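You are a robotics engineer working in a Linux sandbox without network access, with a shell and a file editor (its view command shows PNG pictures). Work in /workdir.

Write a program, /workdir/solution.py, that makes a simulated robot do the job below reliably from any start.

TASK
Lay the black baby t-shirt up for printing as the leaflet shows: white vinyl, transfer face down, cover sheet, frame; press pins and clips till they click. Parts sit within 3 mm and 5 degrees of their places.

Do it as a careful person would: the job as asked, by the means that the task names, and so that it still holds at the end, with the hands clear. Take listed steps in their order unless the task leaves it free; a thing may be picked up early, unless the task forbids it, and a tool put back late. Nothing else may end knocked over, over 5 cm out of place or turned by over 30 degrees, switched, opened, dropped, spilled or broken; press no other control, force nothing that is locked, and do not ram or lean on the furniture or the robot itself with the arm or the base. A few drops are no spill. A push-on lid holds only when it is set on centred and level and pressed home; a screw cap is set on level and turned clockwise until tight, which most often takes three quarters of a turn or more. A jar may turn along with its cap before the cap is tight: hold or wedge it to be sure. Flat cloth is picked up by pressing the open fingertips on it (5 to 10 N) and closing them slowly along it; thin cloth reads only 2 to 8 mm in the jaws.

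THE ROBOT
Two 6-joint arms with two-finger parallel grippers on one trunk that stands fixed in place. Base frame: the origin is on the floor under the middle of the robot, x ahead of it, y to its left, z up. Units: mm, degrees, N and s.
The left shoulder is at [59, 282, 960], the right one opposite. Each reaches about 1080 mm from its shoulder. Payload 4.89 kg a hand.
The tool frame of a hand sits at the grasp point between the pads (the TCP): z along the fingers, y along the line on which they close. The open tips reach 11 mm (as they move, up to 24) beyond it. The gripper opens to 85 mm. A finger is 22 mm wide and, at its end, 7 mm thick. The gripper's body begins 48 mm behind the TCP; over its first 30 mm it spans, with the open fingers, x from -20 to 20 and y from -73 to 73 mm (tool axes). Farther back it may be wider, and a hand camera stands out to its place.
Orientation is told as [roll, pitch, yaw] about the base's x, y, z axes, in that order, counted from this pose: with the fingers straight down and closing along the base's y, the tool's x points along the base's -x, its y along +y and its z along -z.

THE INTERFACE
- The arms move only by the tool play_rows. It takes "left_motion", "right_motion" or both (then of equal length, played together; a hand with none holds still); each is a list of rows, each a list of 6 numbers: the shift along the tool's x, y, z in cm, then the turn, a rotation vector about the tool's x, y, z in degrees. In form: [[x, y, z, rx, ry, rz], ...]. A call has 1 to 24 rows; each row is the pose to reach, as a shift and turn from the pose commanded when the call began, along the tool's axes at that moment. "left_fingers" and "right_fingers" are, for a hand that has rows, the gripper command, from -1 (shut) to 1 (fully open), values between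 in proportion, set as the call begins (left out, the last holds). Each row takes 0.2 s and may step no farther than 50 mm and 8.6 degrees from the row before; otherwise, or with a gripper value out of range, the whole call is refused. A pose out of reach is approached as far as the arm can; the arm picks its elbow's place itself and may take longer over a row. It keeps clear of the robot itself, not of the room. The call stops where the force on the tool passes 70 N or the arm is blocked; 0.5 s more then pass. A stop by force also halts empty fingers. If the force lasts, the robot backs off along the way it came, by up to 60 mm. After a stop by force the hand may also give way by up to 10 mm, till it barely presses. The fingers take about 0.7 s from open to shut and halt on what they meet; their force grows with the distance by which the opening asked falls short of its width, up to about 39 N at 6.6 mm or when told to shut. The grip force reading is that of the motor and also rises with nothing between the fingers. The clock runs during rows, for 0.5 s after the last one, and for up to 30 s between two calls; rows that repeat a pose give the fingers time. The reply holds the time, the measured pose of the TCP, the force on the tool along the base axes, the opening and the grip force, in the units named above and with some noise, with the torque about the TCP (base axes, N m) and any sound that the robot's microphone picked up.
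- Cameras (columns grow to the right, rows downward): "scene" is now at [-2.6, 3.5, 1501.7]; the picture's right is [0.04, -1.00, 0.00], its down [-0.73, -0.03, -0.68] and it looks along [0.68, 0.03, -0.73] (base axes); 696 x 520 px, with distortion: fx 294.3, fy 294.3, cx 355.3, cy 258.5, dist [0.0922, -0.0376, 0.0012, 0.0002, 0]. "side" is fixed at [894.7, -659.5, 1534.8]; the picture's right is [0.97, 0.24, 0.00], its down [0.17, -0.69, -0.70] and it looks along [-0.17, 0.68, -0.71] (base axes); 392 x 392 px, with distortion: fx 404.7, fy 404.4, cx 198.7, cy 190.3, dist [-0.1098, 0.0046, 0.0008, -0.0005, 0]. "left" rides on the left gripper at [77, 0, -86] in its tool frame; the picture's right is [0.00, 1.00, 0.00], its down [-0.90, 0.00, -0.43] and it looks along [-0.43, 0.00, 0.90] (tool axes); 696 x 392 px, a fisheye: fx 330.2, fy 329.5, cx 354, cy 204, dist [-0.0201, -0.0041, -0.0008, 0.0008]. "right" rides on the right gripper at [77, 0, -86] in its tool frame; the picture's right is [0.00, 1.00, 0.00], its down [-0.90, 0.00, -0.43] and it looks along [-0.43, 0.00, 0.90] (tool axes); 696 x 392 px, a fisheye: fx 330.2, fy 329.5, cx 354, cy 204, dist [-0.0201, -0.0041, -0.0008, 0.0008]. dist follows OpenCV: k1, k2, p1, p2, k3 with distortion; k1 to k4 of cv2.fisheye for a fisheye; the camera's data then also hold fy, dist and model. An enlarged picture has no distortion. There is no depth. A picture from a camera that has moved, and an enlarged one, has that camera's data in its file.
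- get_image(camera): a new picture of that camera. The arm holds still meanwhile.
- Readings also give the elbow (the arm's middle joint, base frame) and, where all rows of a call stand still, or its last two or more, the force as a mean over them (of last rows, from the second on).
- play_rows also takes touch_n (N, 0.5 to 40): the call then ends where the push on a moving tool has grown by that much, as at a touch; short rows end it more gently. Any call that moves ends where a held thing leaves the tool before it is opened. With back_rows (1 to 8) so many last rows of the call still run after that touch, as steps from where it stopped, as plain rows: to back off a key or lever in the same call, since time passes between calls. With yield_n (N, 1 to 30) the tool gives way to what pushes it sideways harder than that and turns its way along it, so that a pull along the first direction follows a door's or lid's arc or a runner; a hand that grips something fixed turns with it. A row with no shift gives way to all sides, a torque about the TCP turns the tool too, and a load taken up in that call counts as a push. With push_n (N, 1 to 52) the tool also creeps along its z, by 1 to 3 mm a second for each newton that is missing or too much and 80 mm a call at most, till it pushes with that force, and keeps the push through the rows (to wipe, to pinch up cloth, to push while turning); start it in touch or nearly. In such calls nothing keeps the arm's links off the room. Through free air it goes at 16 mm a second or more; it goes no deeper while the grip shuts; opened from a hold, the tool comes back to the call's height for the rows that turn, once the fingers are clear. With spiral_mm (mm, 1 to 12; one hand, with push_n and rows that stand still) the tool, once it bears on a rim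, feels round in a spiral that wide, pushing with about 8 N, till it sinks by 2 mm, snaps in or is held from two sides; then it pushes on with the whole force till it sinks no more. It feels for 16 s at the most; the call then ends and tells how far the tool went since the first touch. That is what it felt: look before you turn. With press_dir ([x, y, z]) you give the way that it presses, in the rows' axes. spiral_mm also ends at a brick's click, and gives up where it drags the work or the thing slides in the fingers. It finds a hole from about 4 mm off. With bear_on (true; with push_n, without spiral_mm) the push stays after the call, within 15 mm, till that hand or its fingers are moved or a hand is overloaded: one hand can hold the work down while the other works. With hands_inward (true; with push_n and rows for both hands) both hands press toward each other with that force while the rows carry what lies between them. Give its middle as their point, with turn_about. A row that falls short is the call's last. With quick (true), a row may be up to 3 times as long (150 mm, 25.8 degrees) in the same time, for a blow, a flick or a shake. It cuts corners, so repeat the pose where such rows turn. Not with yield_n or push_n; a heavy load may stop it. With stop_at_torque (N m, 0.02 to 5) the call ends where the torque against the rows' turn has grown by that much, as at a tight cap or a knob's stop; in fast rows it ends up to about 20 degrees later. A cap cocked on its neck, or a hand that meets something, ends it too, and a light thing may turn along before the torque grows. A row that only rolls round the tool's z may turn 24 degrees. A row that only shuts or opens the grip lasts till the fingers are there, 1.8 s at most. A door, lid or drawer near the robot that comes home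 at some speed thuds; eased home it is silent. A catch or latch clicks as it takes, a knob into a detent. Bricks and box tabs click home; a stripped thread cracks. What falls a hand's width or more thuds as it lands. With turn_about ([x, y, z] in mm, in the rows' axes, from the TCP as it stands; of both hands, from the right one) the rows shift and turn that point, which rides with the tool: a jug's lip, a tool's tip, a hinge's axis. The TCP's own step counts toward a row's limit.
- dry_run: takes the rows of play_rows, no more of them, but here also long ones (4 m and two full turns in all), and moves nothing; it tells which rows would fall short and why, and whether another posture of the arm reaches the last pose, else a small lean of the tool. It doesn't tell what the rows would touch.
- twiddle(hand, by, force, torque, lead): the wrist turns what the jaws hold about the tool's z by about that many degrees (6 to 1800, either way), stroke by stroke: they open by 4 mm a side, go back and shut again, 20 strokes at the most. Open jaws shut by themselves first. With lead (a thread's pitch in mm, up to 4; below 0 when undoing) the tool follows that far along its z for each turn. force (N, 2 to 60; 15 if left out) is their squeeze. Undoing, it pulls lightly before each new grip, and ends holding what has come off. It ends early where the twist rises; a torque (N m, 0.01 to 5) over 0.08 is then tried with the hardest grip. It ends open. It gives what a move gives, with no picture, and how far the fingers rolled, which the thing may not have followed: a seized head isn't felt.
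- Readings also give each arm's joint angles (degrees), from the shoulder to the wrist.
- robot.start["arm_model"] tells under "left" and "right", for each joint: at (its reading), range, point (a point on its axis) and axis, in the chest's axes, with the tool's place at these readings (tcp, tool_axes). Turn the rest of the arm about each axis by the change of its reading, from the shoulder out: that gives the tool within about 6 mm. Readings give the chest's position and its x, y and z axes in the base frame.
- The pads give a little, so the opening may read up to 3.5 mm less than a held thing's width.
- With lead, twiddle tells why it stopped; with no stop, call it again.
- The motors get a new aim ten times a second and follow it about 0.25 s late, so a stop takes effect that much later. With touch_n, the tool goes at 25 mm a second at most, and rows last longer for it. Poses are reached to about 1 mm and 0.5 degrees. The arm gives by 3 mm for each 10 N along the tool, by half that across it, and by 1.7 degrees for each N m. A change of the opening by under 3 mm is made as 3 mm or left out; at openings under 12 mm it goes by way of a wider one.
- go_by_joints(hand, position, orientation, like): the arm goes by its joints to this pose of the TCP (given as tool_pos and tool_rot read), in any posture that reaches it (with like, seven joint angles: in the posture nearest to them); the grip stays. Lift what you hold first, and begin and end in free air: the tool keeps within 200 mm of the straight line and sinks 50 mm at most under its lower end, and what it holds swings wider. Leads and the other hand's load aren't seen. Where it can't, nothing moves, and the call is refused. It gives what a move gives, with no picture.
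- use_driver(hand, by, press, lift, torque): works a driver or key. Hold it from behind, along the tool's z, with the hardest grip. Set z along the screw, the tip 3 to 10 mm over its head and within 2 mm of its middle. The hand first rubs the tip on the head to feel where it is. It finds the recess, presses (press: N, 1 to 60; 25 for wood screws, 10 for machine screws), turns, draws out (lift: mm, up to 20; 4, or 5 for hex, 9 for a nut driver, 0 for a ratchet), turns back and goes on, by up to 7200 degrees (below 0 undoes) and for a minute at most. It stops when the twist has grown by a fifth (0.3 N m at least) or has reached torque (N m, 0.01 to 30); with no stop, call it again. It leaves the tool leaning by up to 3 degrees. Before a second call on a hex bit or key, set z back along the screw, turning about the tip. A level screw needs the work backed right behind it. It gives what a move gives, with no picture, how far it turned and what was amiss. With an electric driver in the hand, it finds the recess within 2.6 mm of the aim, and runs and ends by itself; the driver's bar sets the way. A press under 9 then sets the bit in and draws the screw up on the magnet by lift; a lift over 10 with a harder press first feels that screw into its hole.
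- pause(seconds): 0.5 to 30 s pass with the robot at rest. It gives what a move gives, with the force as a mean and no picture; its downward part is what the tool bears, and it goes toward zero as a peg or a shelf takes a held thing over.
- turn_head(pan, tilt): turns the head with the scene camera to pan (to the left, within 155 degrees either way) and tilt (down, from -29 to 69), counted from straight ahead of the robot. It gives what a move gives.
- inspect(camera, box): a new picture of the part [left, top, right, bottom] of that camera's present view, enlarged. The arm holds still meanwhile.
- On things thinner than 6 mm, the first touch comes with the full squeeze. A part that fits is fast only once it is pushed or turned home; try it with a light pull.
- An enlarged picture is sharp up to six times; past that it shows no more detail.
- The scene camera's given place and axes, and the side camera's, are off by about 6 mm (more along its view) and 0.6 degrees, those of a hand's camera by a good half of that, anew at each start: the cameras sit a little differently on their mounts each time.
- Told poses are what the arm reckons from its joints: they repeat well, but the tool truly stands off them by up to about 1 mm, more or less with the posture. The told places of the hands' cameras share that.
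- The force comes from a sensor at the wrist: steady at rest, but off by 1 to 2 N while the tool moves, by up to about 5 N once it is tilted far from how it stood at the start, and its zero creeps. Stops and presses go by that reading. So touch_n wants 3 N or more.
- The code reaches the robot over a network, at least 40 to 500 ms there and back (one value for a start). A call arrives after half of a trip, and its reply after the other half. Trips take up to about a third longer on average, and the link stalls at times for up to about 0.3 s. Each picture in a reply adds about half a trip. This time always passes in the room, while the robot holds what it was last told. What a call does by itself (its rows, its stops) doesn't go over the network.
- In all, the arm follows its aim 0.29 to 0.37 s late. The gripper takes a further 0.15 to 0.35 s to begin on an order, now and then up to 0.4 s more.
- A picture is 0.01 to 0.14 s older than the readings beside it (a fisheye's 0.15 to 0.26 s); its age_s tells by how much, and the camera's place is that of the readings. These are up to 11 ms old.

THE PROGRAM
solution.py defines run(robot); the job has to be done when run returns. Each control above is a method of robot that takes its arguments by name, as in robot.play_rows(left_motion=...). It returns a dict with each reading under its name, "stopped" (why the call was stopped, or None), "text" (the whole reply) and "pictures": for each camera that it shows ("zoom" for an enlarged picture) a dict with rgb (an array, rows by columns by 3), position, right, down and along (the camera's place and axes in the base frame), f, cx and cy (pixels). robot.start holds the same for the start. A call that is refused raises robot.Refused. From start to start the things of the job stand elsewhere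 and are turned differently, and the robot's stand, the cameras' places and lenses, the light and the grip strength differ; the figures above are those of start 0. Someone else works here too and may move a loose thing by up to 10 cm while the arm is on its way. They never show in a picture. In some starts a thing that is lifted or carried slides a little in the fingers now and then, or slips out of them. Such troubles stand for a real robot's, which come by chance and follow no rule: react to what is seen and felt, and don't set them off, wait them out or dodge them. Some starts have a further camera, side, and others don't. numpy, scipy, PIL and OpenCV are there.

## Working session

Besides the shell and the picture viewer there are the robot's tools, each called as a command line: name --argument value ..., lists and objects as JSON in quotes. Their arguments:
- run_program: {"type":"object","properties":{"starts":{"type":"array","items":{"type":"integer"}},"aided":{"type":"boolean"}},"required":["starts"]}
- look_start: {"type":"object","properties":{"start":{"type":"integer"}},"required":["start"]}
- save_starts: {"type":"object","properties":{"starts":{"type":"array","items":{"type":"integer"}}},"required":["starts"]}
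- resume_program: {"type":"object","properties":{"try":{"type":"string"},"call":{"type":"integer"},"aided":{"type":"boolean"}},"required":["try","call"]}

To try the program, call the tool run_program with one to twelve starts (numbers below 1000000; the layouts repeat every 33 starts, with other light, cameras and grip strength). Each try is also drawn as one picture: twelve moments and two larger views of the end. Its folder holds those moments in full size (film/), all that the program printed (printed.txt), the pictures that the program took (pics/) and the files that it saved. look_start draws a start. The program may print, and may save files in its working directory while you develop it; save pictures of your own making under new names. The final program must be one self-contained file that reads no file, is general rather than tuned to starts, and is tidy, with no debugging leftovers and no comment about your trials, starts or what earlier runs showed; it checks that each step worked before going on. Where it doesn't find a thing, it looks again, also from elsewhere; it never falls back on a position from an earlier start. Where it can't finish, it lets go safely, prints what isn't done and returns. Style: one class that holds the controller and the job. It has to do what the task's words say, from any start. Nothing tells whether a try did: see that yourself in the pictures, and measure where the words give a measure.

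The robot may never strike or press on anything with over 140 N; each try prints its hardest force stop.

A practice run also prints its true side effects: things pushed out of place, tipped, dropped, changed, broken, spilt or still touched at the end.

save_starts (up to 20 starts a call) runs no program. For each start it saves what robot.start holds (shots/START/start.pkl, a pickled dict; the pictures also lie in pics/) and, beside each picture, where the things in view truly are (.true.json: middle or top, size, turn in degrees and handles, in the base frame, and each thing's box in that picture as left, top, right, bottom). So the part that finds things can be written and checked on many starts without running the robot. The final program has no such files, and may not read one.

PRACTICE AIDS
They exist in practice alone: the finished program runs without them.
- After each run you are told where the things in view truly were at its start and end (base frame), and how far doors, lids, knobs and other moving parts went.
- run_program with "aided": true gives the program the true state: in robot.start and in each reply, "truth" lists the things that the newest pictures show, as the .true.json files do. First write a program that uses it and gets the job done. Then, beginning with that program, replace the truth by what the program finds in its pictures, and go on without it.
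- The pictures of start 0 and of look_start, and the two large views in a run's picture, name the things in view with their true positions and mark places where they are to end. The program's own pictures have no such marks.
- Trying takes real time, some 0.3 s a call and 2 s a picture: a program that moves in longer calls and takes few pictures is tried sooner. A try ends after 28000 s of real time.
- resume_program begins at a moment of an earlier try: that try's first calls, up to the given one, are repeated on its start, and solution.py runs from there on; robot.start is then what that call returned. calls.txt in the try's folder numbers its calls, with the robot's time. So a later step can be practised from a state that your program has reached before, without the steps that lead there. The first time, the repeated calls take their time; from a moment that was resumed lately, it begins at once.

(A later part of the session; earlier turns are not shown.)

```bash
cd /workdir && cat src/40_see.py src/50_find.py
```

```text
    # ------------------------------------------------------------------ pictures

    def picture(self, hand, points=None):
        """An enlarged picture from a hand's camera that takes in these points, or its whole view."""
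        box = [0, 0, 696, 392]
        if points is not None:
            lens = self.lenses[hand]
            rays = self.apply(np.linalg.inv(self.tool(hand) @ self.LENS @ self.lens_error[hand]), points)
            aside = np.maximum(np.hypot(rays[:, 0], rays[:, 1]), 1e-6)
            pixels = rays[:, :2] * (lens["f"] * np.arctan2(aside, rays[:, 2]) / aside)[:, None]
            pixels += [lens["cx"], lens["cy"]]
            middle = np.clip((pixels.min(0) + pixels.max(0)) / 2, [60, 20], [636, 372])
            half = max(np.abs(pixels - middle).max(), 58)
            wide = min(half, 250)
            middle[0] = np.clip(middle[0], wide, 696 - wide)
            high = min(half, middle[1], 392 - middle[1])
            box = [int(v) for v in (*(middle - [wide, high]), *(middle + [wide, high]))]
        view = self.enlarged(hand, box)
        told = view["told"]
        told[:3, 3] = self.tool(hand)[:3, 3] + told[:3, :3] @ self.LENS[:3, :3].T @ self.LENS[:3, 3]
        view["fingers"] = self.finger_mask(view, self.tool(hand), self.opening(hand))
        return view

    def enlarged(self, camera, box):
        """A new picture of a part of a camera's view, with the camera's told pose."""
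        shot = self.call(self.robot.inspect, camera=camera, box=box)["pictures"]["zoom"]
        told = self.pose(shot["position"])
        told[:3, :3] = Rotation.from_matrix(np.array([shot["right"], shot["down"], shot["along"]]).T).as_matrix()
        return dict(hand=camera, told=told, f=shot["f"], centre=np.array([shot["cx"], shot["cy"]]),
                    tones=self.tones(shot["rgb"]), fingers=np.zeros(shot["rgb"].shape[:2], np.uint8))

    @staticmethod
    def tones(rgb):
        logs = np.log(cv2.GaussianBlur(np.asarray(rgb, np.float32), (0, 0), 0.8) + 4)
        return np.dstack([logs[..., 0] - logs[..., 1], logs[..., 2] - logs[..., 1], logs.mean(2)])

    def camera(self, view):
        """The camera's pose for a picture, corrected for its mount."""
        return view["told"] @ self.lens_error[view["hand"]]

    def project(self, view, points, camera=None):
        """Pixels and depths of points."""
        camera = self.camera(view) if camera is None else camera
        rays = (points - camera[:3, 3]) @ camera[:3, :3]
        depth = np.maximum(rays[..., 2], 1.0)
        return rays[..., :2] / depth[..., None] * view["f"] + view["centre"], depth

    def sample(self, view, points):
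        """Tones at a 2-D array of points, and which of them the picture shows."""
        pixels = self.project(view, points)[0].astype(np.float32)
        size = np.array(view["tones"].shape[1::-1])
        inside = np.all((pixels > 2) & (pixels < size - 3), axis=-1)
        pixels = np.clip(pixels, -9, 2000)
        tones = cv2.remap(view["tones"], pixels[..., 0], pixels[..., 1], cv2.INTER_LINEAR)
        hidden = cv2.remap(view["fingers"], pixels[..., 0], pixels[..., 1], cv2.INTER_NEAREST)
        return tones, inside & (hidden == 0)

    def finger_mask(self, view, tool, opening):
        """Where the hand's own gripper covers the picture."""
        mask = np.zeros(view["tones"].shape[:2], np.uint8)
        balls = self.gripper(opening)
        balls = balls[(balls[:, 0] < 50) & (balls[:, 2] > -100)]
        camera = self.camera(view)
        ring = np.linspace(0, 2 * np.pi, 12, endpoint=False)
        for centre, radius in zip(self.apply(tool, balls[:, :3]), balls[:, 3] + 1.8):
            ray = (centre - camera[:3, 3]) / np.linalg.norm(centre - camera[:3, 3])
            first = np.cross(ray, camera[:3, 0])
            first /= np.linalg.norm(first)
            rim = centre + radius * (np.outer(np.cos(ring), first) + np.outer(np.sin(ring), np.cross(ray, first)))
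            cv2.fillConvexPoly(mask, np.clip(self.project(view, rim)[0], -9000, 9000).astype(np.int32), 1)
        return mask

    @staticmethod
    def screened(eye, points, solids):
        """Which points lie behind one of the solids, seen from the eye."""
        solids = np.reshape(solids, (-1, 16))
        turns, half = solids[:, :9].reshape(-1, 3, 3), solids[:, None, 12:15]
        start = (eye - solids[:, None, 9:12]) @ turns
        way = (points - eye) @ turns + 1e-9
        near, far = (-half - start) / way, (half - start) / way
        enter, leave = np.minimum(near, far).max(2), np.maximum(near, far).min(2)
        return np.any((enter < leave - 0.002) & (enter < 0.99) & (leave > 0), axis=0)

    @staticmethod
    def shadowed(eye, grid, solids):
        """The same for a level grid of points."""
        mask = np.zeros(grid.shape[:2], np.uint8)
        origin, step = grid[0, 0], grid[0, 1, 0] - grid[0, 0, 0]
        for row in solids:
            corners = (list(itertools.product((-1, 1), repeat=3)) * row[12:15]) @ row[:9].reshape(3, 3).T + row[9:12]
            if corners[:, 2].max() > origin[2] - 2 and corners[:, 2].min() < eye[2]:
                drop = eye[2] - np.clip(corners[:, 2:], origin[2], eye[2] - 10)
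                cast = eye[:2] + (corners[:, :2] - eye[:2]) * (eye[2] - origin[2]) / drop
                cv2.fillConvexPoly(mask, cv2.convexHull(np.round((cast - origin[:2]) / step).astype(np.int32)), 1)
        return mask > 0

    def plan_view(self, views, middle, half, step, screens=()):
        """The pictures redrawn from above on a level plane: points, tones and what is seen."""
        xs, ys = (np.arange(-int(h / step), int(h / step) + 1) * step for h in np.broadcast_to(half, 2))
        grid = np.dstack([*np.meshgrid(xs, ys), np.zeros((len(ys), len(xs)))]) + middle
        tones = np.zeros(grid.shape, np.float32)
        best = np.zeros(grid.shape[:2])
        for view in views:
            colours, seen = self.sample(view, grid)
            eye = self.camera(view)[:3, 3]
            seen &= ~self.shadowed(eye, grid, screens)
            worth = seen * view["f"] / np.linalg.norm(grid - eye, axis=2) ** 3
            better = worth > best
            tones[better] = (colours - self.wood_tone(view))[better]
            best = np.maximum(best, worth)
        return grid, tones, best > 0

    def wood_tone(self, view):
        """The table's tone in a picture, which stands for its light and colour cast."""
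        if "wood" not in view:
            tones = view["tones"][::6, ::6].reshape(-1, 3)
            known = self.wood.get(view["hand"])
            view["wood"] = (self.commonest(tones, self.WOOD, (0.2, 0.12, 0.08, 0.05)) if known is None
                            else self.commonest(tones, known, (0.1, 0.05, 0.05)))
        return view["wood"]

    @staticmethod
    def commonest(tones, tone, widths):
        """The commonest tone whose hue lies near a given one."""
        for width in widths:
            near = np.linalg.norm(tones[:, :2] - tone[:2], axis=1) < width
            if near.mean() > 0.03:
                tone = np.r_[np.median(tones[near, :2], axis=0), np.percentile(tones[near, 2], 60)]
        return np.array(tone)

    def coloured(self, tones, *names):
        """Where the nearest of the known colours is one of those named."""
        known = np.array(list(self.COLOURS.values()), np.float32)
        distance = np.sum(((tones[..., None, :] - known) * np.float32([1, 1, 0.35])) ** 2, axis=-1)
        return np.array([self.kind(colour) in names for colour in self.COLOURS])[distance.argmin(-1)]

    def match(self, grid, evidence, patches, yaws):
        """The level pose at which patches (weight, box), drawn in turn, agree best with the evidence."""
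        step = grid[0, 1, 0] - grid[0, 0, 0]
        corners = [np.array([(x0, y0), (x1, y0), (x1, y1), (x0, y1)], float) for _, (x0, x1, y0, y1) in patches]
        pad = int(np.linalg.norm(np.vstack(corners), axis=1).max() / step) + 2
        padded = np.pad(evidence.astype(np.float32), pad)
        best = (-np.inf, None)
        for yaw in yaws:
            stencil = np.zeros((2 * pad + 1, 2 * pad + 1), np.float32)
            turn = self.level(0, 0, 0, yaw)[:2, :2]
            for (weight, _), points in zip(patches, corners):
                cv2.fillConvexPoly(stencil, np.round((points @ turn.T / step + pad) * 16).astype(np.int32),
                                   weight, shift=4)
            _, score, _, (column, row) = cv2.minMaxLoc(cv2.matchTemplate(padded, stencil, cv2.TM_CCORR))
            score /= np.abs(stencil).sum()
            if score > best[0]:
                best = (score, self.level(*grid[row, column], yaw))
        return best

    @staticmethod
    @functools.cache
    def rim(plates, holes, step):
        """Points (x, y, outward x, outward y) on the outline of joined plates and their holes."""
        points = []
        for x0, x1, y0, y1 in plates:
            xs = np.linspace(x0 + 1.2, x1 - 1.2, int((x1 - x0) / step) + 1)
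            ys = np.linspace(y0 + 1.2, y1 - 1.2, int((y1 - y0) / step) + 1)
            points += [(x, y, 0, out) for x in xs for y, out in ((y0, -1), (y1, 1))]
            points += [(x, y, out, 0) for y in ys for x, out in ((x0, -1), (x1, 1))]
        points = [(x, y, nx, ny) for x, y, nx, ny in points
                  if not any(x0 < x + nx < x1 and y0 < y + ny < y1 for x0, x1, y0, y1 in plates)]
        ring = np.linspace(0, 2 * np.pi, 20, endpoint=False)
        points += [(x + r * np.cos(a), y + r * np.sin(a), -np.cos(a), -np.sin(a)) for x, y, r in holes for a in ring]
        return np.array(points, float)

    @classmethod
    def plate_edges(cls, eye, plates, holes, bottom, top, step=2.5):
        """Rows (point, outward, along) on the outline that plates show to an eye."""
        x, y, nx, ny = cls.rim(tuple(plates), tuple(holes), step).T
        facing = (eye[0] - x) * nx + (eye[1] - y) * ny > 0
        return np.c_[x, y, np.where(facing, bottom, top), nx, ny, 0 * x, -ny, nx, 0 * x]

    @classmethod
    def tab_edges(cls, eye, tab):
        """The same for the upright of a tab."""
        x, y, turn, width, gauge, top = tab
        frame = cls.level(x, y, 0, turn)
        own_eye = cls.apply(np.linalg.inv(frame), eye)
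        back = -np.sign(own_eye[1]) * gauge / 2
        rows = [(at, back, top, 0, 0, 1, 1, 0, 0) for at in np.arange(1 - width / 2, width / 2, 2)]
        rows += [(s * width / 2, back if s * own_eye[0] > width / 2 else -back, z, s, 0, 0, 0, 0, 1)
                 for s in (-1, 1) for z in np.arange(7, top, 2)]
        rows = np.array(rows).reshape(-1, 3, 3) @ frame[:3, :3].T
        return rows.reshape(-1, 9) + np.r_[frame[:3, 3], np.zeros(6)]

    @staticmethod
    def turned_edges(eye, profile):
        """The same for a round part with a profile of (height, radius)."""
        up = np.array([0, 0, 1.0])
        sight = eye - up * profile[-1][0] / 2
        sight /= np.linalg.norm(sight)
        side = np.cross(up, sight) / np.hypot(*sight[:2])
        rows = []
        for (z0, r0), (z1, r1) in zip(profile, profile[1:]):
            count = int((z1 - z0) * np.hypot(*sight[:2]))
            for share, s in itertools.product((np.arange(count) + 0.5) / max(count, 1), (-1, 1)):
                along = s * (r1 - r0) * side + (z1 - z0) * up
                rows.append(np.r_[s * (r0 + share * (r1 - r0)) * side + (z0 + share * (z1 - z0)) * up,
                                  s * side, along / np.linalg.norm(along)])
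        for (z, radius), end in ((profile[0], -1), (profile[-1], 1)):
            for angle in np.linspace(0.3, np.pi - 0.3, int(2.5 * radius)):
                radial = np.cos(angle) * side - np.sign(end * sight[2]) * np.sin(angle) * np.cross(side, up)
                along = np.cross(up, radial)
                outward = np.cross(sight, along)
                outward *= np.sign(outward @ (radial + end * up)) / np.linalg.norm(outward)
                rows.append(np.r_[radius * radial + z * up, outward, along])
        return np.array(rows)

    @staticmethod
    def collar_edges(eye, profile):
        """The same for the near half of each step in such a profile."""
        toward = np.arctan2(eye[1], eye[0]) + np.linspace(-1.2, 1.2, 15)
        ring = np.c_[np.cos(toward), np.sin(toward), 0 * toward]
        return np.vstack([np.c_[max(r0, r1) * ring + (0, 0, z0), np.tile((0, 0, np.sign(r0 - r1)), (len(ring), 1)),
                                np.cross((0, 0, 1), ring)]
                          for (z0, r0), (z1, r1) in zip(profile, profile[1:]) if z0 == z1])

    def outline(self, name, eye):
        """The edges by which a thing's pose is measured, seen from an eye in the thing's frame."""
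        kind = self.kind(name)
        if kind in self.ROUND:
            return self.turned_edges(eye, self.ROUND[kind])
        if kind == "platen":
            return np.vstack([self.plate_edges(eye, [self.PLATEN], [], -12.0, 0.0, 4.0),
                              self.plate_edges(eye, [], [(x, y, 4.0) for x, y in self.PIN_HOLES], 0.0, 0.0)])
        if kind == "block":
            return np.vstack([self.plate_edges(eye, [self.BLOCK[:4]], [], *self.BLOCK[4:]),
                              self.plate_edges(eye, [], self.BLOCK_HOLES, self.BLOCK[5], self.BLOCK[5])])
        part = self.FLAT[kind]
        edges = np.vstack([self.plate_edges(eye, part["plates"], part["holes"], 0.0, part["thick"])]
                          + [self.tab_edges(eye, tab) for tab in part["tabs"]])
        if kind == "pad" and self.held and self.held["name"] == name:
            across = self.held["hold"].grip[:3, 1]
            edges[:, :3] -= self.PAD_SQUASH * np.outer((edges[:, :3] - (*part["tabs"][0][:2], 0)) @ across, across)
        return edges

    def trace(self, view, name, pose, window, screens):
        """Seeks each edge point along its normal: own points, pixels found, their normals and strengths."""
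        eye = self.camera(view)[:3, 3]
        edges = self.outline(name, self.apply(np.linalg.inv(pose), eye))
        own = edges[:, :3]
        points = self.apply(pose, own)
        outward, along = edges[:, 3:6] @ pose[:3, :3].T, edges[:, 6:] @ pose[:3, :3].T
        pixel = np.median(np.linalg.norm(points - eye, axis=1)) / view["f"]
        step = max(0.6 * pixel, window / 30)
        offsets = np.arange(-int(window / step) - 3, int(window / step) + 4) * step
        strip = points[:, None] + offsets[None, :, None] * outward[:, None]
        samples = [self.sample(view, strip + side * along[:, None]) for side in (-0.5, 0, 0.5)]
        tones = np.mean([tones for tones, _ in samples], axis=0)
        tones *= [1, 1, 0 if self.kind(name) in self.ROUND else 0.5]
        seen = samples[1][1].all(1) & ~self.screened(eye, points, screens)
        if self.kind(name) in self.FLAT:
            seen &= ~self.screened(eye, points, self.shape(name, pose)[len(self.FLAT[name]["plates"]):])
        slope = np.linalg.norm(tones[:, 3:] + tones[:, 2:-1] - tones[:, 1:-2] - tones[:, :-3], axis=2) / 2
        places = offsets[1:-2] + step / 2
        peak = (slope[:, 1:-1] >= slope[:, :-2]) & (slope[:, 1:-1] >= slope[:, 2:])
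        worth = peak * np.sqrt(slope[:, 1:-1]) * np.exp(-0.7 * (places[1:-1] / window) ** 2)
        index, each = worth.argmax(1) + 1, np.arange(len(own))
        before, strength, after = slope[each, index - 1], slope[each, index], slope[each, index + 1]
        fine = np.clip(0.5 * (after - before) / np.maximum(2 * strength - before - after, 1e-6), -0.5, 0.5)
        found = points + (places[index] + fine * step)[:, None] * outward
        pixels = self.project(view, found)[0]
        tangent = self.project(view, found + along)[0] - pixels
        normals = tangent[:, ::-1] * [1, -1] / np.maximum(np.linalg.norm(tangent, axis=1), 1e-9)[:, None]
        strength = np.clip((strength - 0.02) / 0.04, 0, 1) * peak.any(1)
        return own[seen], pixels[seen], normals[seen], strength[seen]

    def fit(self, views, name, pose, doubt, windows=(5, 3, 1.5, 1), screens=(), axes=None, calibrate=False):
        """Fits a thing's edges to pictures, from a pose with this doubt about each of its six freedoms.

        These are counted in the given axes, else in level ones at the thing's middle. Returns the
        pose and the share of the edges in view that lie where it puts them. With calibrate, the
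        error of the camera's mount is fitted too.
        """
        hand = views[0]["hand"]
        doubt = np.r_[doubt, [4, 4, 5, 0.4, 0.4, 0.4] if calibrate else []]
        axes = self.level(*self.middle(name, pose)) if axes is None else axes
        first, change = np.linalg.inv(axes) @ pose, np.zeros(len(doubt))
        if calibrate:
            change[6:] = self.twist(self.lens_error[hand])
        share = 0.0
        for window in windows:
            traces = [self.trace(view, name, pose, window, screens) for view in views]
            strength = np.concatenate([trace[3] for trace in traces])
            if strength.sum() < 12:
                return pose, 0.0

            def misfit(values):
                placed, errors = axes @ self.pose(values[:3], values[3:6]) @ first, []
                for view, (own, pixels, normals, _) in zip(views, traces):
                    camera = view["told"] @ self.pose(values[6:9], values[9:]) if calibrate else None
                    at, depth = self.project(view, self.apply(placed, own), camera)
                    errors.append(np.sum((at - pixels) * normals, axis=1) * depth / view["f"])
                return np.concatenate(errors)

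            errors = misfit(change)
            slopes = np.stack([(misfit(change + 0.01 * unit) - errors) / 0.01 for unit in np.eye(len(doubt))], 1)
            move = np.zeros(len(doubt))
            for scale in np.geomspace(window / 2, max(window / 8, 0.2), 8):
                weight = strength / (1 + ((errors + slopes @ move) / scale) ** 2) ** 2
                normal = slopes.T @ (slopes * weight[:, None]) + np.diag(doubt ** -2.0)
                move = np.linalg.solve(normal, -slopes.T @ (weight * errors) - change / doubt ** 2)
            change += move
            pose = axes @ self.pose(change[:3], change[3:6]) @ first
            if calibrate:
                self.lens_error[hand] = self.pose(change[6:9], change[9:])
            pixel = max(np.linalg.norm(self.camera(v)[:3, 3] - pose[:3, 3]) / v["f"] for v in views)
            share = float(np.mean((np.abs(misfit(change)) < max(0.5, 0.8 * pixel)) & (strength > 0.3)))
        return pose, share

    # ------------------------------------------------------------------ finding the workplace

    def viewpoints(self, hand, points, distances, asides=((-14, 0), (2, 0)), leans=(-25, -10, 5, 20), rolls=(0,)):
        """Free tool poses whose camera faces the points, and the share of the points that each sees."""
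        target = points.mean(0)
        heading = np.degrees(np.arctan2(target[1] - 420 * self.SIDE[hand], target[0] - 60))
        poses = []
        for yaw, lean, roll, distance, (down, right) in itertools.product(
                range(-90, 91, 30), leans, rolls, distances, asides):
            pose = self.tool_pose((0, 0, 0), heading + yaw, lean, roll)
            camera = pose @ self.LENS
            ray = camera[:3, :3] @ np.r_[np.tan(np.radians([right, down])), 1]
            poses.append(self.shifted(pose, target - distance * ray / np.linalg.norm(ray) - camera[:3, 3]))
        poses = np.array(poses)
        poses = poses[poses[:, 2, 3] > self.table[2, 3] + 115]
        poses = poses[self.room(hand, poses, 85.0) > 12]
        balls = self.gripper(85.0)
        balls = balls[(balls[:, 0] < 50) & (balls[:, 3] > 3)]
        centres = self.apply(np.linalg.inv(self.LENS), balls[:, :3])
        screens = np.vstack([self.furniture, self.shape("platen", self.things["platen"])[:1]])
        shares = []
        for camera in poses @ self.LENS:
            rays = self.apply(np.linalg.inv(camera), points)
            rays /= np.linalg.norm(rays, axis=1, keepdims=True)
            covered = np.sum(centres ** 2, 1) - (rays @ centres.T) ** 2 < (balls[:, 3] + 3) ** 2
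            inside = (rays[:, 2] > 0.66) & (rays[:, 1] > -0.62)
            shares.append(np.mean(inside & ~covered.any(1) & ~self.screened(camera[:3, 3], points, screens)))
        return poses, np.array(shares)

    def look(self, points, hands=HANDS, distance=260.0, unlike=(), along=np.zeros(3)):
        """A picture of the points from above, or aslant along a level axis, and not from near earlier ones."""
        options = []
        for hand in hands:
            poses, shares = self.viewpoints(hand, points, (distance, distance * 1.25))
            for pose, share in zip(poses, shares):
                eye = (pose @ self.LENS)[:3, 3]
                sight = eye - points.mean(0)
                wanted = np.sign(sight @ along) * along + (0, 0, 1)
                slant = np.degrees(np.arctan2(np.linalg.norm(np.cross(sight, wanted)), sight @ wanted))
                way = self.twist(np.linalg.inv(self.tool(hand)) @ pose)
                cost = 150 * (1 - share) + slant + 0.1 * np.linalg.norm(sight)
                cost += 0.02 * np.linalg.norm(way[:3]) + 0.04 * np.linalg.norm(way[3:])
                cost += sum(max(0.0, 130 - np.linalg.norm(eye - view["told"][:3, 3])) for view in unlike)
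                options.append((cost, hand, pose))
        for _, hand, pose in sorted(options, key=lambda option: option[0])[:12]:
            if self.route(hand, self.tool(hand), pose, 85.0) is not None:
                self.travel(hand, pose, 85.0)
                return self.picture(hand, points)
        raise self.Setback("there is no place to look from")

    def patch(self, pose, box, count=5):
        """A grid of points over a box (x0, x1, y0, y1) in a pose's frame."""
        xs, ys = np.meshgrid(np.linspace(*box[:2], count), np.linspace(*box[2:], count))
        return self.apply(pose, np.c_[xs.ravel(), ys.ravel(), np.zeros(count ** 2)])

    @staticmethod
    def grown(box, by):
        return (box[0] - by, box[1] + by, box[2] - by, box[3] + by)

    def spot_platen(self, view):
        """The rough pose of the platen in a wide picture, or None."""
        view["wood"] = np.zeros(3)
        grid, tones, seen = self.plan_view([view], (800, 0, self.TABLE_HEIGHT + self.PLATEN_HEIGHT), (330, 420), 3.0)
        tones -= self.commonest(tones[seen], self.WOOD, (0.25, 0.15, 0.1, 0.06))
        evidence = seen * (1.0 * self.coloured(tones, "platen", "shirt") - self.coloured(tones, "table"))
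        score, platen = self.match(grid, evidence, [(-1, self.grown(self.PLATEN, 28)), (1, self.PLATEN)],
                                   range(-135, -44, 3))
        if score < 0.6:
            return None
        return self.fit([view], "platen", platen, [8, 8, 0.1, 0.1, 0.1, 4], (10, 7, 5))[0]

    def set_platen(self, platen):
        """Notes the platen's pose and, from it, that of the table to which it is fixed."""
        self.things["platen"] = platen
        table = platen @ self.level(*self.TABLE_FROM_PLATEN)
        table[2, 3] = platen[2, 3] - self.PLATEN_HEIGHT
        self.set_table(table)

    def find_workplace(self):
        """Looks over the room with the head, the hands held aside, then measures the platen with each hand."""
        for hand in self.HANDS:
            self.line(hand, self.raised(self.tool(hand), max(0.0, 1050 - self.tool(hand)[2, 3])), 85.0)
        for pan, tilt in ((0, 45), (-12, 52), (12, 38), (0, 58)):
            with contextlib.suppress(self.Setback):
                for hand in self.HANDS:
                    self.park(hand)
                self.note(self.call(self.robot.turn_head, pan=pan, tilt=tilt))
                platen = self.spot_platen(self.enlarged("scene", [168, 80, 528, 440]))
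                if platen is not None:
                    self.set_platen(platen)
                    if all(self.calibrate(hand) for hand in ("right", "left")):
                        return
        raise self.Setback("the platen was not found")

    def calibration_poses(self, hand, count=7):
        """Views of the platen that between them tell the most about the camera's mount."""
        corners = self.patch(self.things["platen"], self.grown(self.PLATEN, 6), 3)
        poses, shares = self.viewpoints(hand, corners, (215, 300), ((-14, 0), (-8, 18), (-8, -18)),
                                        (-28, -8, 12, 28), (-18, 0, 18))
        poses = poses[shares >= min(0.99, np.sort(shares)[-3 * count])]
        slopes = []
        for camera in poses @ self.LENS:
            rays = self.apply(np.linalg.inv(camera), corners)
            rows = []
            for ray, corner in zip(rays, corners - corners.mean(0)):
                for aside in np.linalg.svd(ray[None])[2][1:]:
                    outer = camera[:3, :3] @ aside
                    rows.append(np.r_[outer, np.cross(corner, outer)[2] / 57.3, aside, np.cross(ray, aside) / 57.3])
            slopes.append(np.array(rows).T @ np.array(rows))
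        known = np.diag(np.array([20, 20, 20, 5, 4, 4, 5, 0.4, 0.4, 0.4]) ** -2.0)
        chosen = []
        for _ in range(count):
            gains = np.linalg.slogdet(known + np.array(slopes))[1]
            gains[chosen] = -np.inf
            chosen.append(int(gains.argmax()))
            known = known + slopes[chosen[-1]]
        return sorted(poses[chosen], key=lambda pose: self.yaw_of(pose @ self.DOWN))

    def calibrate(self, hand):
        """Measures the platen as this arm reckons it, together with the error of its camera's mount."""
        rough = self.things["platen"]
        views = []
        for pose in self.calibration_poses(hand):
            if self.route(hand, self.tool(hand), pose, 85.0) is not None:
                self.travel(hand, pose, 85.0)
                views.append(self.picture(hand, self.patch(rough, self.grown(self.PLATEN, 25))))
        self.wood[hand] = np.median([self.wood_tone(view) for view in views], axis=0)
        rough = self.level(*rough[:3, 3], self.yaw_of(rough))
        grid, tones, seen = self.plan_view(views, rough[:3, 3], 190, 2.0)
        evidence = seen * (2.0 * self.coloured(tones, "platen", "shirt") - 1)
        rough = self.match(grid, evidence, [(-1, self.grown(self.PLATEN, 15)), (1, self.PLATEN)],
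                           self.yaw_of(rough) + np.arange(-4, 5, 2))[1]
        platen, share = self.fit(views, "platen", rough, [15, 15, 4, 0.05, 0.05, 4], (10, 7, 4, 3, 2, 1.2, 1.2),
                                 calibrate=True)
        self.say('calibrated', hand, round(share, 2), platen[:3, 3])
        if share < 0.6 or len(views) < 4:
            return False
        self.platen[hand] = self.level(*platen[:3, 3], self.yaw_of(platen))
        self.set_platen(self.platen[hand])
        return True

    def survey(self, unlike=()):
        """Pictures of the whole table top."""
        regions = {"left": [(-300, -20, 20, 349), (-20, 260, 60, 349), (-300, -120, -150, 150)],
                   "right": [(-60, 166, -150, 150), (-60, 166, -349, -60), (-300, -20, -349, -20)]}
        return [self.look(self.patch(self.table, box), (hand,), 310.0, unlike)
                for hand, boxes in regions.items() for box in boxes]
```

```bash
cd /workdir && cat src/55_spot.py
```

```text
    # ------------------------------------------------------------------ finding the parts

    def screens(self, *without, margin=0.0):
        """The solids that may hide a thing: the furniture and all other things."""
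        rows = self.clutter(*without)
        rows[:, 12:15] += margin
        return np.vstack([self.furniture, rows])

    def over_table(self, points):
        """Which points lie over the table's top."""
        own = self.apply(np.linalg.inv(self.table), points)[..., :2]
        return np.all(np.abs(own) < np.subtract(self.TABLE_HALF, 2), axis=-1)

    def table_plan(self, views, near, span, step, screens, height=0.0):
        """A plan view of the table's top round a point, or of all of it."""
        middle = self.table[:3, 3] if near is None else np.r_[near[:2], self.table[2, 3]]
        grid, tones, seen = self.plan_view(views, middle + (0, 0, height), self.TABLE_HALF if near is None else span,
                                           step, screens)
        return grid, tones, seen & self.over_table(grid)

    def colour_evidence(self, name, tones):
        """1 where tones have a flat part's colour, else -1."""
        return np.float32(2 * self.coloured(tones, "red" if name == "pad" else name) - 1)

    def flat_guesses(self, name, views, near, screens, height):
        """How well a flat part's shape in its colour matches a plan view, and the poses that this suggests."""
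        grid, tones, seen = self.table_plan(views, near, 230, 2.0, screens, height)
        part = self.FLAT[name]
        plates = part["plates"] if name == "frame" else part["plates"][:1]
        patches = [(-1, self.grown(plate, 8)) for plate in plates] + [(1, plate) for plate in plates]
        if name in ("vinyl", "transfer"):
            patches.append((0, (-35, 35, -35, 35)))
        if name == "shirt":
            patches = [(weight, self.grown(self.CLOTH, by)) for weight, by in ((-1, 16), (0, 8), (1, 0))]
        middle = np.mean([box[2:] for _, box in patches])
        centred = [(weight, np.subtract(box, [0, 0, middle, middle])) for weight, box in patches]
        score, rough = self.match(grid, seen * self.colour_evidence(name, tones), centred, range(0, 180, 3))
        turns = {"shirt": (0, 90, 180, 270), "frame": (0,)}.get(name, (0, 180))
        return score, [rough @ self.level(0, 0, 0, turn) @ self.level(0, -middle, 0) for turn in turns]

    def best_views(self, views, pose, count):
        """The pictures that show the place of a flat part best."""
        around = self.patch(pose, (-105, 105, -105, 105))[None]
        return sorted(views, key=lambda view: -self.sample(view, around)[1].mean() ** 2 * view["f"]
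                      / np.linalg.norm(view["told"][:3, 3] - pose[:3, 3]) ** 2)[:count]

    def spot_flat(self, name, views, near=None):
        """The pose of a flat part that lies on the table, or None."""
        screens, height = self.screens(name), 7.0 if name == "shirt" else 1.0
        score, guesses = self.flat_guesses(name, views, near, screens, height)
        if score < 0.3:
            return None
        views = self.best_views(views, guesses[0], 1)
        doubt = [3, 3, 0.5, 0.02, 0.02, 2]
        fits = [self.fit(views, name, self.raised(guess, -height), doubt, (4.5, 3, 2, 1.5), screens)
                for guess in guesses]
        pose, share = max(fits, key=lambda fit: fit[1] + self.tab_seen(name, views[0], fit[0]))
        return pose if share > (0.2 if name == "shirt" else 0.4) else None

    def seek_flat(self, name, views, near=None):
        """The pose of a flat part that may lie aslant and on other things, or None."""
        score, guesses = max((self.flat_guesses(name, [view], near, self.furniture, height)
                              for view in views for height in (5.0, 35.0)), key=lambda guess: guess[0])
        if score < 0.25:
            return None
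        views = self.best_views(views, guesses[0], 3)
        stains = [dict(view, tones=self.colour_evidence(name, view["tones"] - self.wood_tone(view))) for view in views]
        starts = [self.sift(stains, name, guess) for guess in guesses] + [self.spot_flat(name, views, near)]
        fits = [self.fit(views, name, start, [3, 3, 3, 3, 3, 2], (5, 3, 2, 1.2, 1), self.furniture)
                for start in starts if start is not None]
        merits = [4 * share + np.mean([self.tab_seen(name, view, pose) for view in views]) for pose, share in fits]
        pose, share = fits[np.argmax(merits)]
        self.say("seek", name, round(score, 2), [(round(fit[1], 2), np.mean([self.tab_seen(name, view, fit[0]) for view in views]).round(2).item()) for fit in fits], self.show(pose))
        if self.tilt_of(pose) < 1.5 and pose[2, 3] < self.table[2, 3] + 1.5:
            pose = self.level(*pose[:2, 3], self.table[2, 3], self.yaw_of(pose))
        return pose if share > 0.35 else None

    def sift(self, stains, name, pose):
        """Narrows random poses round a rough one down to where a flat part's outline encloses its colour."""
        part = self.FLAT[name]
        plates, top = ((self.CLOTH[:4],), 7.0) if name == "shirt" else (part["plates"], part["thick"])
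        rim = self.rim(plates, (), 7.0)
        offsets = np.array([-7, -2.5, 2.5, 7])
        points = (rim[:, None, :2] + offsets[:, None] * rim[:, None, 2:]).reshape(-1, 2)
        points, signs = np.c_[points, np.full(len(points), top)], np.tile(-np.sign(offsets), len(rim))
        random = np.random.default_rng(0)
        mean, spread = np.zeros(6), np.diag([10, 10, 16, 11, 11, 6.0]) ** 2
        for _ in range(14):
            moves = random.multivariate_normal(mean, spread, 300)
            turns = Rotation.from_rotvec(moves[:, 3:], degrees=True).as_matrix()
            placed = self.apply(pose, points @ turns.transpose(0, 2, 1) + moves[:, None, :3])
            scores = sum(np.prod(self.sample(stain, placed), axis=0) @ signs for stain in stains)
            scores -= np.maximum(self.table[2, 3] - 4 - placed[..., 2], 0).sum(1)
            best = moves[np.argsort(-scores)[:30]]
            mean, spread = best.mean(0), 0.7 * np.cov(best.T) + 0.3 * spread
        return pose @ self.pose(mean[:3], mean[3:])

    def tab_seen(self, name, view, pose):
        """How well a picture bears out the tab's place: by its hue, or by the edges of the shirt's board."""
        if name == "shirt":
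            own, pixels, normals, strength = self.trace(view, name, pose, 2.0, ())
            error = np.abs(np.sum((self.project(view, self.apply(pose, own))[0] - pixels) * normals, axis=1))
            jutting = (np.abs(own[:, 0]) > 64) | (own[:, 1] > 96)
            return np.sum(strength[jutting] * (error[jutting] < 2)) / max(jutting.sum(), 1)
        x, y, turn, width, _, top = self.FLAT[name]["tabs"][0]
        across, up = np.meshgrid(np.linspace(-0.4, 0.4, 5) * width, np.linspace(0.1, 0.8, 4) * top)
        tones, seen = self.sample(view, self.apply(pose @ self.level(x, y, 0, turn), np.dstack([across, 0 * up, up])))
        hue = np.array(self.COLOURS["red" if name == "pad" else name][:2])
        return np.mean(np.where(seen, (tones - self.wood_tone(view))[..., :2] @ hue > 0.4 * hue @ hue, 0.5))

    def spot_block(self, views):
        """The pose of the wooden pin block, by its two dark holes, or None."""
        screens = self.screens("block", margin=3.0)
        best = (0.3, None)
        for view in views:
            grid, tones, seen = self.table_plan([view], None, None, 1.5, screens, self.BLOCK[5])
            dark = cv2.morphologyEx(tones[..., 2], cv2.MORPH_BLACKHAT, np.ones((9, 9), np.uint8))
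            count, _, stats, centres = cv2.connectedComponentsWithStats(np.uint8(seen & (dark > 0.5)))
            holes = [grid[0, 0] + 1.5 * np.r_[centres[i], 0] for i in range(1, count)
                     if stats[i, 4] > 6 and stats[i, 2:4].max() < 10]
            for one, other in itertools.combinations(holes, 2):
                if abs(np.linalg.norm(one - other) - 2 * self.BLOCK_HOLES[1][0]) < 4:
                    rough = self.level(*(one + other)[:2] / 2, self.table[2, 3],
                                       np.degrees(np.arctan2(*(one - other)[1::-1])))
                    pose, share = self.fit([view], "block", rough, [2, 2, 0.5, 0.02, 0.02, 3], (3, 1.5), screens)
                    best = max(best, (share, pose), key=lambda option: option[0])
        return best[1]

    def sighted(self, view, point, height):
        """The point under what a picture shows at a height before a given point."""
        eye = self.camera(view)[:3, 3]
        return point + (eye - point) * (1, 1, 0) * height / (eye[2] - point[2])

    @staticmethod
    def likeness(kind, tones, seen, on_table):
        """How much a plan view is like a clip's red or a pin's bare metal, which elsewhere shows only by contrast."""
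        if kind == "clip":
            return tones[..., 0] / 0.7
        if on_table:
            like = (tones[..., 1] - tones[..., 0] / 2) / 0.22
        else:
            contrast = tones - (cv2.medianBlur(np.uint8(np.clip(tones * 60 + 128, 0, 255)), 31) - 127.5) / 60
            like = np.hypot(np.linalg.norm(contrast[..., :2], axis=2), np.maximum(contrast[..., 2], 0) * 0.7) / 0.2
        return cv2.morphologyEx(np.float32(like * seen), cv2.MORPH_TOPHAT, np.ones((21, 21), np.uint8))

    def pin_scores(self, view, poses, screens):
        """For each of some like poses of a pin, the share of its outline that is an edge with calm beyond it."""
        eye = self.camera(view)[:3, 3]
        middle = poses[len(poses) // 2]
        own_eye = self.apply(np.linalg.inv(middle), eye)
        edges = np.vstack([self.outline("pin", own_eye), self.collar_edges(own_eye, self.ROUND["pin"])])
        edges = edges[~self.screened(eye, self.apply(middle, edges[:, :3]), screens)]
        if len(edges) < 30:
            return np.zeros(len(poses))
        samples = []
        for offset in (-0.3, 0.3, 0.9, 1.5):
            points = np.einsum("nij,kj->nki", poses[:, :3, :3], edges[:, :3] + offset * edges[:, 3:6])
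            samples.append(self.sample(view, points + poses[:, None, :3, 3]))
        edge, beyond = (np.linalg.norm(samples[i][0] - samples[i + 1][0], axis=2) for i in (0, 2))
        seen = samples[0][1] & samples[3][1]
        return np.sum(seen * (edge - beyond) / (edge + beyond + 0.04), axis=1) / np.maximum(seen.sum(1), 60)

    def fit_pin(self, view, pose, screens, widely=True):
        """Fits a lying pin to a picture; returns its pose and its score."""
        lying = self.resting("pin")
        for spans, counts in [((4.2, 3, 6), (13, 13, 9))] * widely + [((0.8, 0.6, 1.6), (7, 7, 7))]:
            moves = [self.level(along, aside, 0, turn) for along, aside, turn in itertools.product(
                *[np.linspace(-span, span, count) for span, count in zip(spans, counts)])]
            poses = pose @ np.linalg.inv(lying) @ np.array(moves) @ lying
            scores = self.pin_scores(view, poses, screens)
            pose = poses[scores.argmax()]
        return pose, scores.max()

    def poise_pin(self, views, pose, screens):
        """Narrows random poses of a pin, also aslant, down to what several pictures show; returns it and its score."""
        lying, random = self.resting("pin"), np.random.default_rng(0)
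        frame, origin = pose @ np.linalg.inv(lying), self.platen[views[0]["hand"]]
        mean, spread = np.zeros(5), np.diag([2, 1.5, 2.5, 8, 3.0]) ** 2
        for _ in range(9):
            moves = random.multivariate_normal(mean, spread, 250)
            moves[len(moves) // 2] = mean
            poses = frame @ np.array([self.pose(move[:3], (0, *move[3:])) for move in moves]) @ lying
            scores = np.mean([self.pin_scores(view, self.platen[view["hand"]] @ np.linalg.inv(origin) @ poses, screens)
                              for view in views], axis=0)
            best = moves[np.argsort(-scores)[:20]]
            mean, spread = best.mean(0), 0.7 * np.cov(best.T) + 0.3 * spread
        return poses[scores.argmax()], scores.max()

    def collar_seen(self, view, pose):
        """How much more the pin's look changes along it at its collar than at the like place near its tip."""
        eye = self.apply(np.linalg.inv(pose), self.camera(view)[:3, 3])
        side = np.array([-eye[1], eye[0], 0]) / np.hypot(*eye[:2])
        aside, along = np.meshgrid(np.arange(-6.5, 6.6, 0.5), np.arange(7.5, 19.6, 0.5))
        changes = []
        for station in (along, self.PIN_LENGTH - along):
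            tones, seen = self.sample(view, self.apply(pose, aside[..., None] * side + station[..., None] * [0, 0, 1]))
            tones = cv2.blur(tones, (3, 1))
            changes.append(np.mean(np.linalg.norm(tones[2:] - tones[:-2], axis=2) * seen[2:] * seen[:-2]))
        return changes[0] / (changes[1] + 0.002)

    def bore_seen(self, view, pose):
        """How clearly a picture shows the dark bore in a clip's foot; below 0 if it should and doesn't."""
        eye = self.apply(np.linalg.inv(pose), self.camera(view)[:3, 3])
        ring = np.exp(1j * np.linspace(0, 2 * np.pi, 12, endpoint=False)) * np.array([[1.5], [5.5]])
        tones, seen = self.sample(view, self.apply(pose, np.dstack([ring.real, ring.imag, 0 * ring.real])))
        inner, outer = np.median(tones[..., 2], axis=1)
        return seen.all() * max(-eye[2] / np.linalg.norm(eye) - 0.15, 0) * np.clip((outer - inner) / 0.15 - 1, -1, 1)

    def fit_clip(self, views, under, screens, slack=0.05):
        """Fits a clip, however it lies, over a point whose height has this slack; returns its pose and its share."""
        doubt = [5, 5, slack, 0.02, 0.02]
        pose, share = self.fit(views, "clip", self.level(*under), doubt + [0.02], (5, 3, 1.5, 1), screens)
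        for heading in range(0, 180, 30) if share < 0.75 else ():
            lying = self.fit(views, "clip", self.level(*under, heading) @ self.resting("clip on its side"),
                             doubt + [15], (5, 3, 2, 1.5, 1), screens)
            if lying[1] > share + 0.1 * (pose[2, 2] > 0.7):
                pose, share = lying
        return self.footed(views, pose), share

    def footed(self, views, pose):
        """A clip's pose, turned end for end if the pictures show its bore at the other end."""
        ends = (pose, pose @ self.resting("clip upside down"))
        self.say("   clip", self.show(pose), [[round(self.bore_seen(view, end), 2).item() for view in views] for end in ends])
        return max(ends, key=lambda end: sum(self.bore_seen(view, end) for view in views))

    def floors(self):
        """The faces of other things on which a pin or clip may lie: their heights over the table and their solids."""
        rows = self.clutter()
        rows = rows[(rows[:, 8] > 0.99) & (rows[:, 12:14].min(1) > 7) & (rows[:, 15] == 0)]
        tops = np.round(rows[:, 11] + rows[:, 14] - self.table[2, 3], 1)
        return [(top, rows[tops == top]) for top in np.unique(tops)]

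    def screens_over(self, height, *without):
        """The solids that may hide a pin or clip that lies at a height over the table."""
        rows = self.screens(*without, margin=1.5)
        tops = rows[:, 11] + np.sum(np.abs(rows[:, 6:9]) * rows[:, 12:15], axis=1)
        return rows[tops > self.table[2, 3] + height + 9] if height else rows

    def spot_small(self, kind, view, without, near=None, span=60, height=0.0, faces=None):
        """Pins or clips in one picture that lie on the table, or at a height on these faces, as (merit, pose)."""
        screens = self.screens_over(height, *without)
        grid, tones, seen = self.table_plan([view], near, span, 1.0, (), height)
        seen &= ~self.shadowed(self.camera(view)[:3, 3], grid, screens)
        if height:
            seen &= self.gaps(np.dstack([grid, np.zeros(seen.shape)]), faces) < 6
        if seen.sum() < 100:
            return []
        evidence = seen * np.clip(4 * self.likeness(kind, tones, seen, not height) - 2, -1, 1)
        heat = cv2.GaussianBlur(np.float32(evidence > 0), (0, 0), 4)
        found = []
        for _ in range(8):
            _, peak, _, (column, row) = cv2.minMaxLoc(heat)
            if peak < 0.35:
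                break
            part = np.s_[max(row - 42, 0):row + 43, max(column - 42, 0):column + 43]
            cv2.circle(heat, (column, row), 14, 0, -1)
            if kind == "clip":
                under = self.sighted(view, grid[row, column], self.CLIP_HEIGHT / 2)
                pose, share = self.fit_clip([view], under, screens)
                if share > 0.4:
                    found.append((share * peak, pose))
                continue
            merit, rough = self.match(grid[part], evidence[part], self.PIN_PATCHES, range(0, 180, 4))
            borne = self.over_table(self.patch(rough, self.PIN_PATCHES[-1][1], 12)).mean()
            merit = merit / borne if borne > 0.35 else 0.0
            core = np.abs(self.apply(np.linalg.inv(rough), grid)[..., :2] / (22, 2.5)).max(2) < 1
            heat[cv2.dilate(np.uint8(core), np.ones((11, 11))) > 0] = 0
            self.say("   pin", height, round(merit, 2), round(evidence[core].mean(), 2), rough[:3, 3])
            if merit > 0.55 and evidence[core].mean() > 0.3:
                under = self.sighted(view, rough[:3, 3], 6.5)
                fits = [self.fit_pin(view, self.level(*under, self.yaw_of(rough) + turn) @ self.resting(kind), screens)
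                        for turn in (0, 180)]
                found.append((merit, max(fits, key=lambda fit: fit[1] * self.collar_seen(view, fit[0]))[0]))
        return found

    def spot_plain(self, name, view, near, span):
        """The pose of a pin that clearly lies, or a clip that clearly stands, on the bare table, or None."""
        kind = self.kind(name)
        for merit, pose in sorted(self.spot_small(kind, view, (name,), near, span), key=lambda option: -option[0]):
            if kind == "pin" and self.collar_seen(view, pose) > 1.5:
                return pose
            if self.posture(name, pose) == "clip" and merit > 0.62:
                return pose
        return None

    def weigh_pin(self, views, pose, match, screens, on_table):
        """Refines a pin seen in the first picture; returns its pose and a merit, over 1 if the others bear it out."""
        if self.collar_seen(views[0], pose) < (1.5 if on_table else 1.2):
            return pose, 0.0
        if on_table:
            own = self.fit_pin(views[0], pose, screens, widely=False)[1]
            return pose, (match + own + max(self.fit_pin(view, pose, screens)[1] for view in views[1:])) / 1.3
        poised, score = self.poise_pin(views, pose, screens)
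        return poised if abs(self.tilt_of(poised) - self.tilt_of(pose)) > 6 else pose, score / 0.36

    def seek_small(self, name, views, near=None, span=60):
        """The pose of a pin or clip that lies anywhere and anyhow, as several pictures bear it out, or None."""
        kind, best = self.kind(name), (1.0, None)
        for (height, faces), view in itertools.product([(0.0, None)] + self.floors(), views):
            screens = self.screens_over(height, name)
            for match, pose in self.spot_small(kind, view, (name,), near, span, height, faces):
                middle = self.middle(name, pose)
                others = [other for other in views
                          if other is not view and self.sample(other, middle[None, None])[1].all()]
                if not others:
                    continue
                if kind == "pin":
                    pose, merit = self.weigh_pin([view, *others], pose, match, screens, not height)
                else:
                    under = np.r_[middle[:2], self.table[2, 3] + height]
                    pose, share = self.fit_clip([view, *others], under, screens, 2.0)
                    merit = share / 0.45
                self.say("   cand", height, round(merit, 2), middle)
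                best = max(best, (merit, pose), key=lambda option: option[0])
        return best[1]

    def middle(self, name, pose):
        """The middle of a thing."""
        kind = self.kind(name)
        if kind in self.ROUND:
            return self.apply(pose, (0, 0, self.ROUND[kind][-1][0] / 2))
        return self.apply(pose, (0, np.mean(self.FLAT[kind]["plates"][0][2:]) if kind in ("pad", "shirt") else 0, 0))

    def take_stock(self, views):
        """Finds the parts that aren't laid yet; returns the names of those not found."""
        before = {name: self.things.pop(name) for name in self.loose() + ["block"] if name in self.things}
        for name in [name for name in self.loose() if name in self.FLAT]:
            pose = self.spot_flat(name, views)
            if pose is not None:
                self.things[name] = pose
        for kind in ("clip", "pin"):
            found = [item for view in views for item in self.spot_small(kind, view, ())]
            names, taken = self.loose(kind), []
            for _, pose in sorted(found, key=lambda item: -item[0]):
                middle = self.middle(kind, pose)
                if names and all(np.linalg.norm(middle - other) > 12 for other in taken):
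                    taken.append(middle)
                    self.things[names.pop(0)] = pose
        for name in sorted(set(self.loose()) - set(self.things), key=lambda name: (name not in self.FLAT, name)):
            pose = (self.seek_flat if name in self.FLAT else self.seek_small)(name, views)
            if pose is not None:
                self.things[name] = pose
        block = self.spot_block(views)
        if block is not None:
            self.things["block"] = block
        missing = [name for name in self.loose() if name not in self.things]
        for name, pose in before.items():
            if self.kind(name) not in self.ROUND:
                self.things.setdefault(name, pose)
        return missing
```

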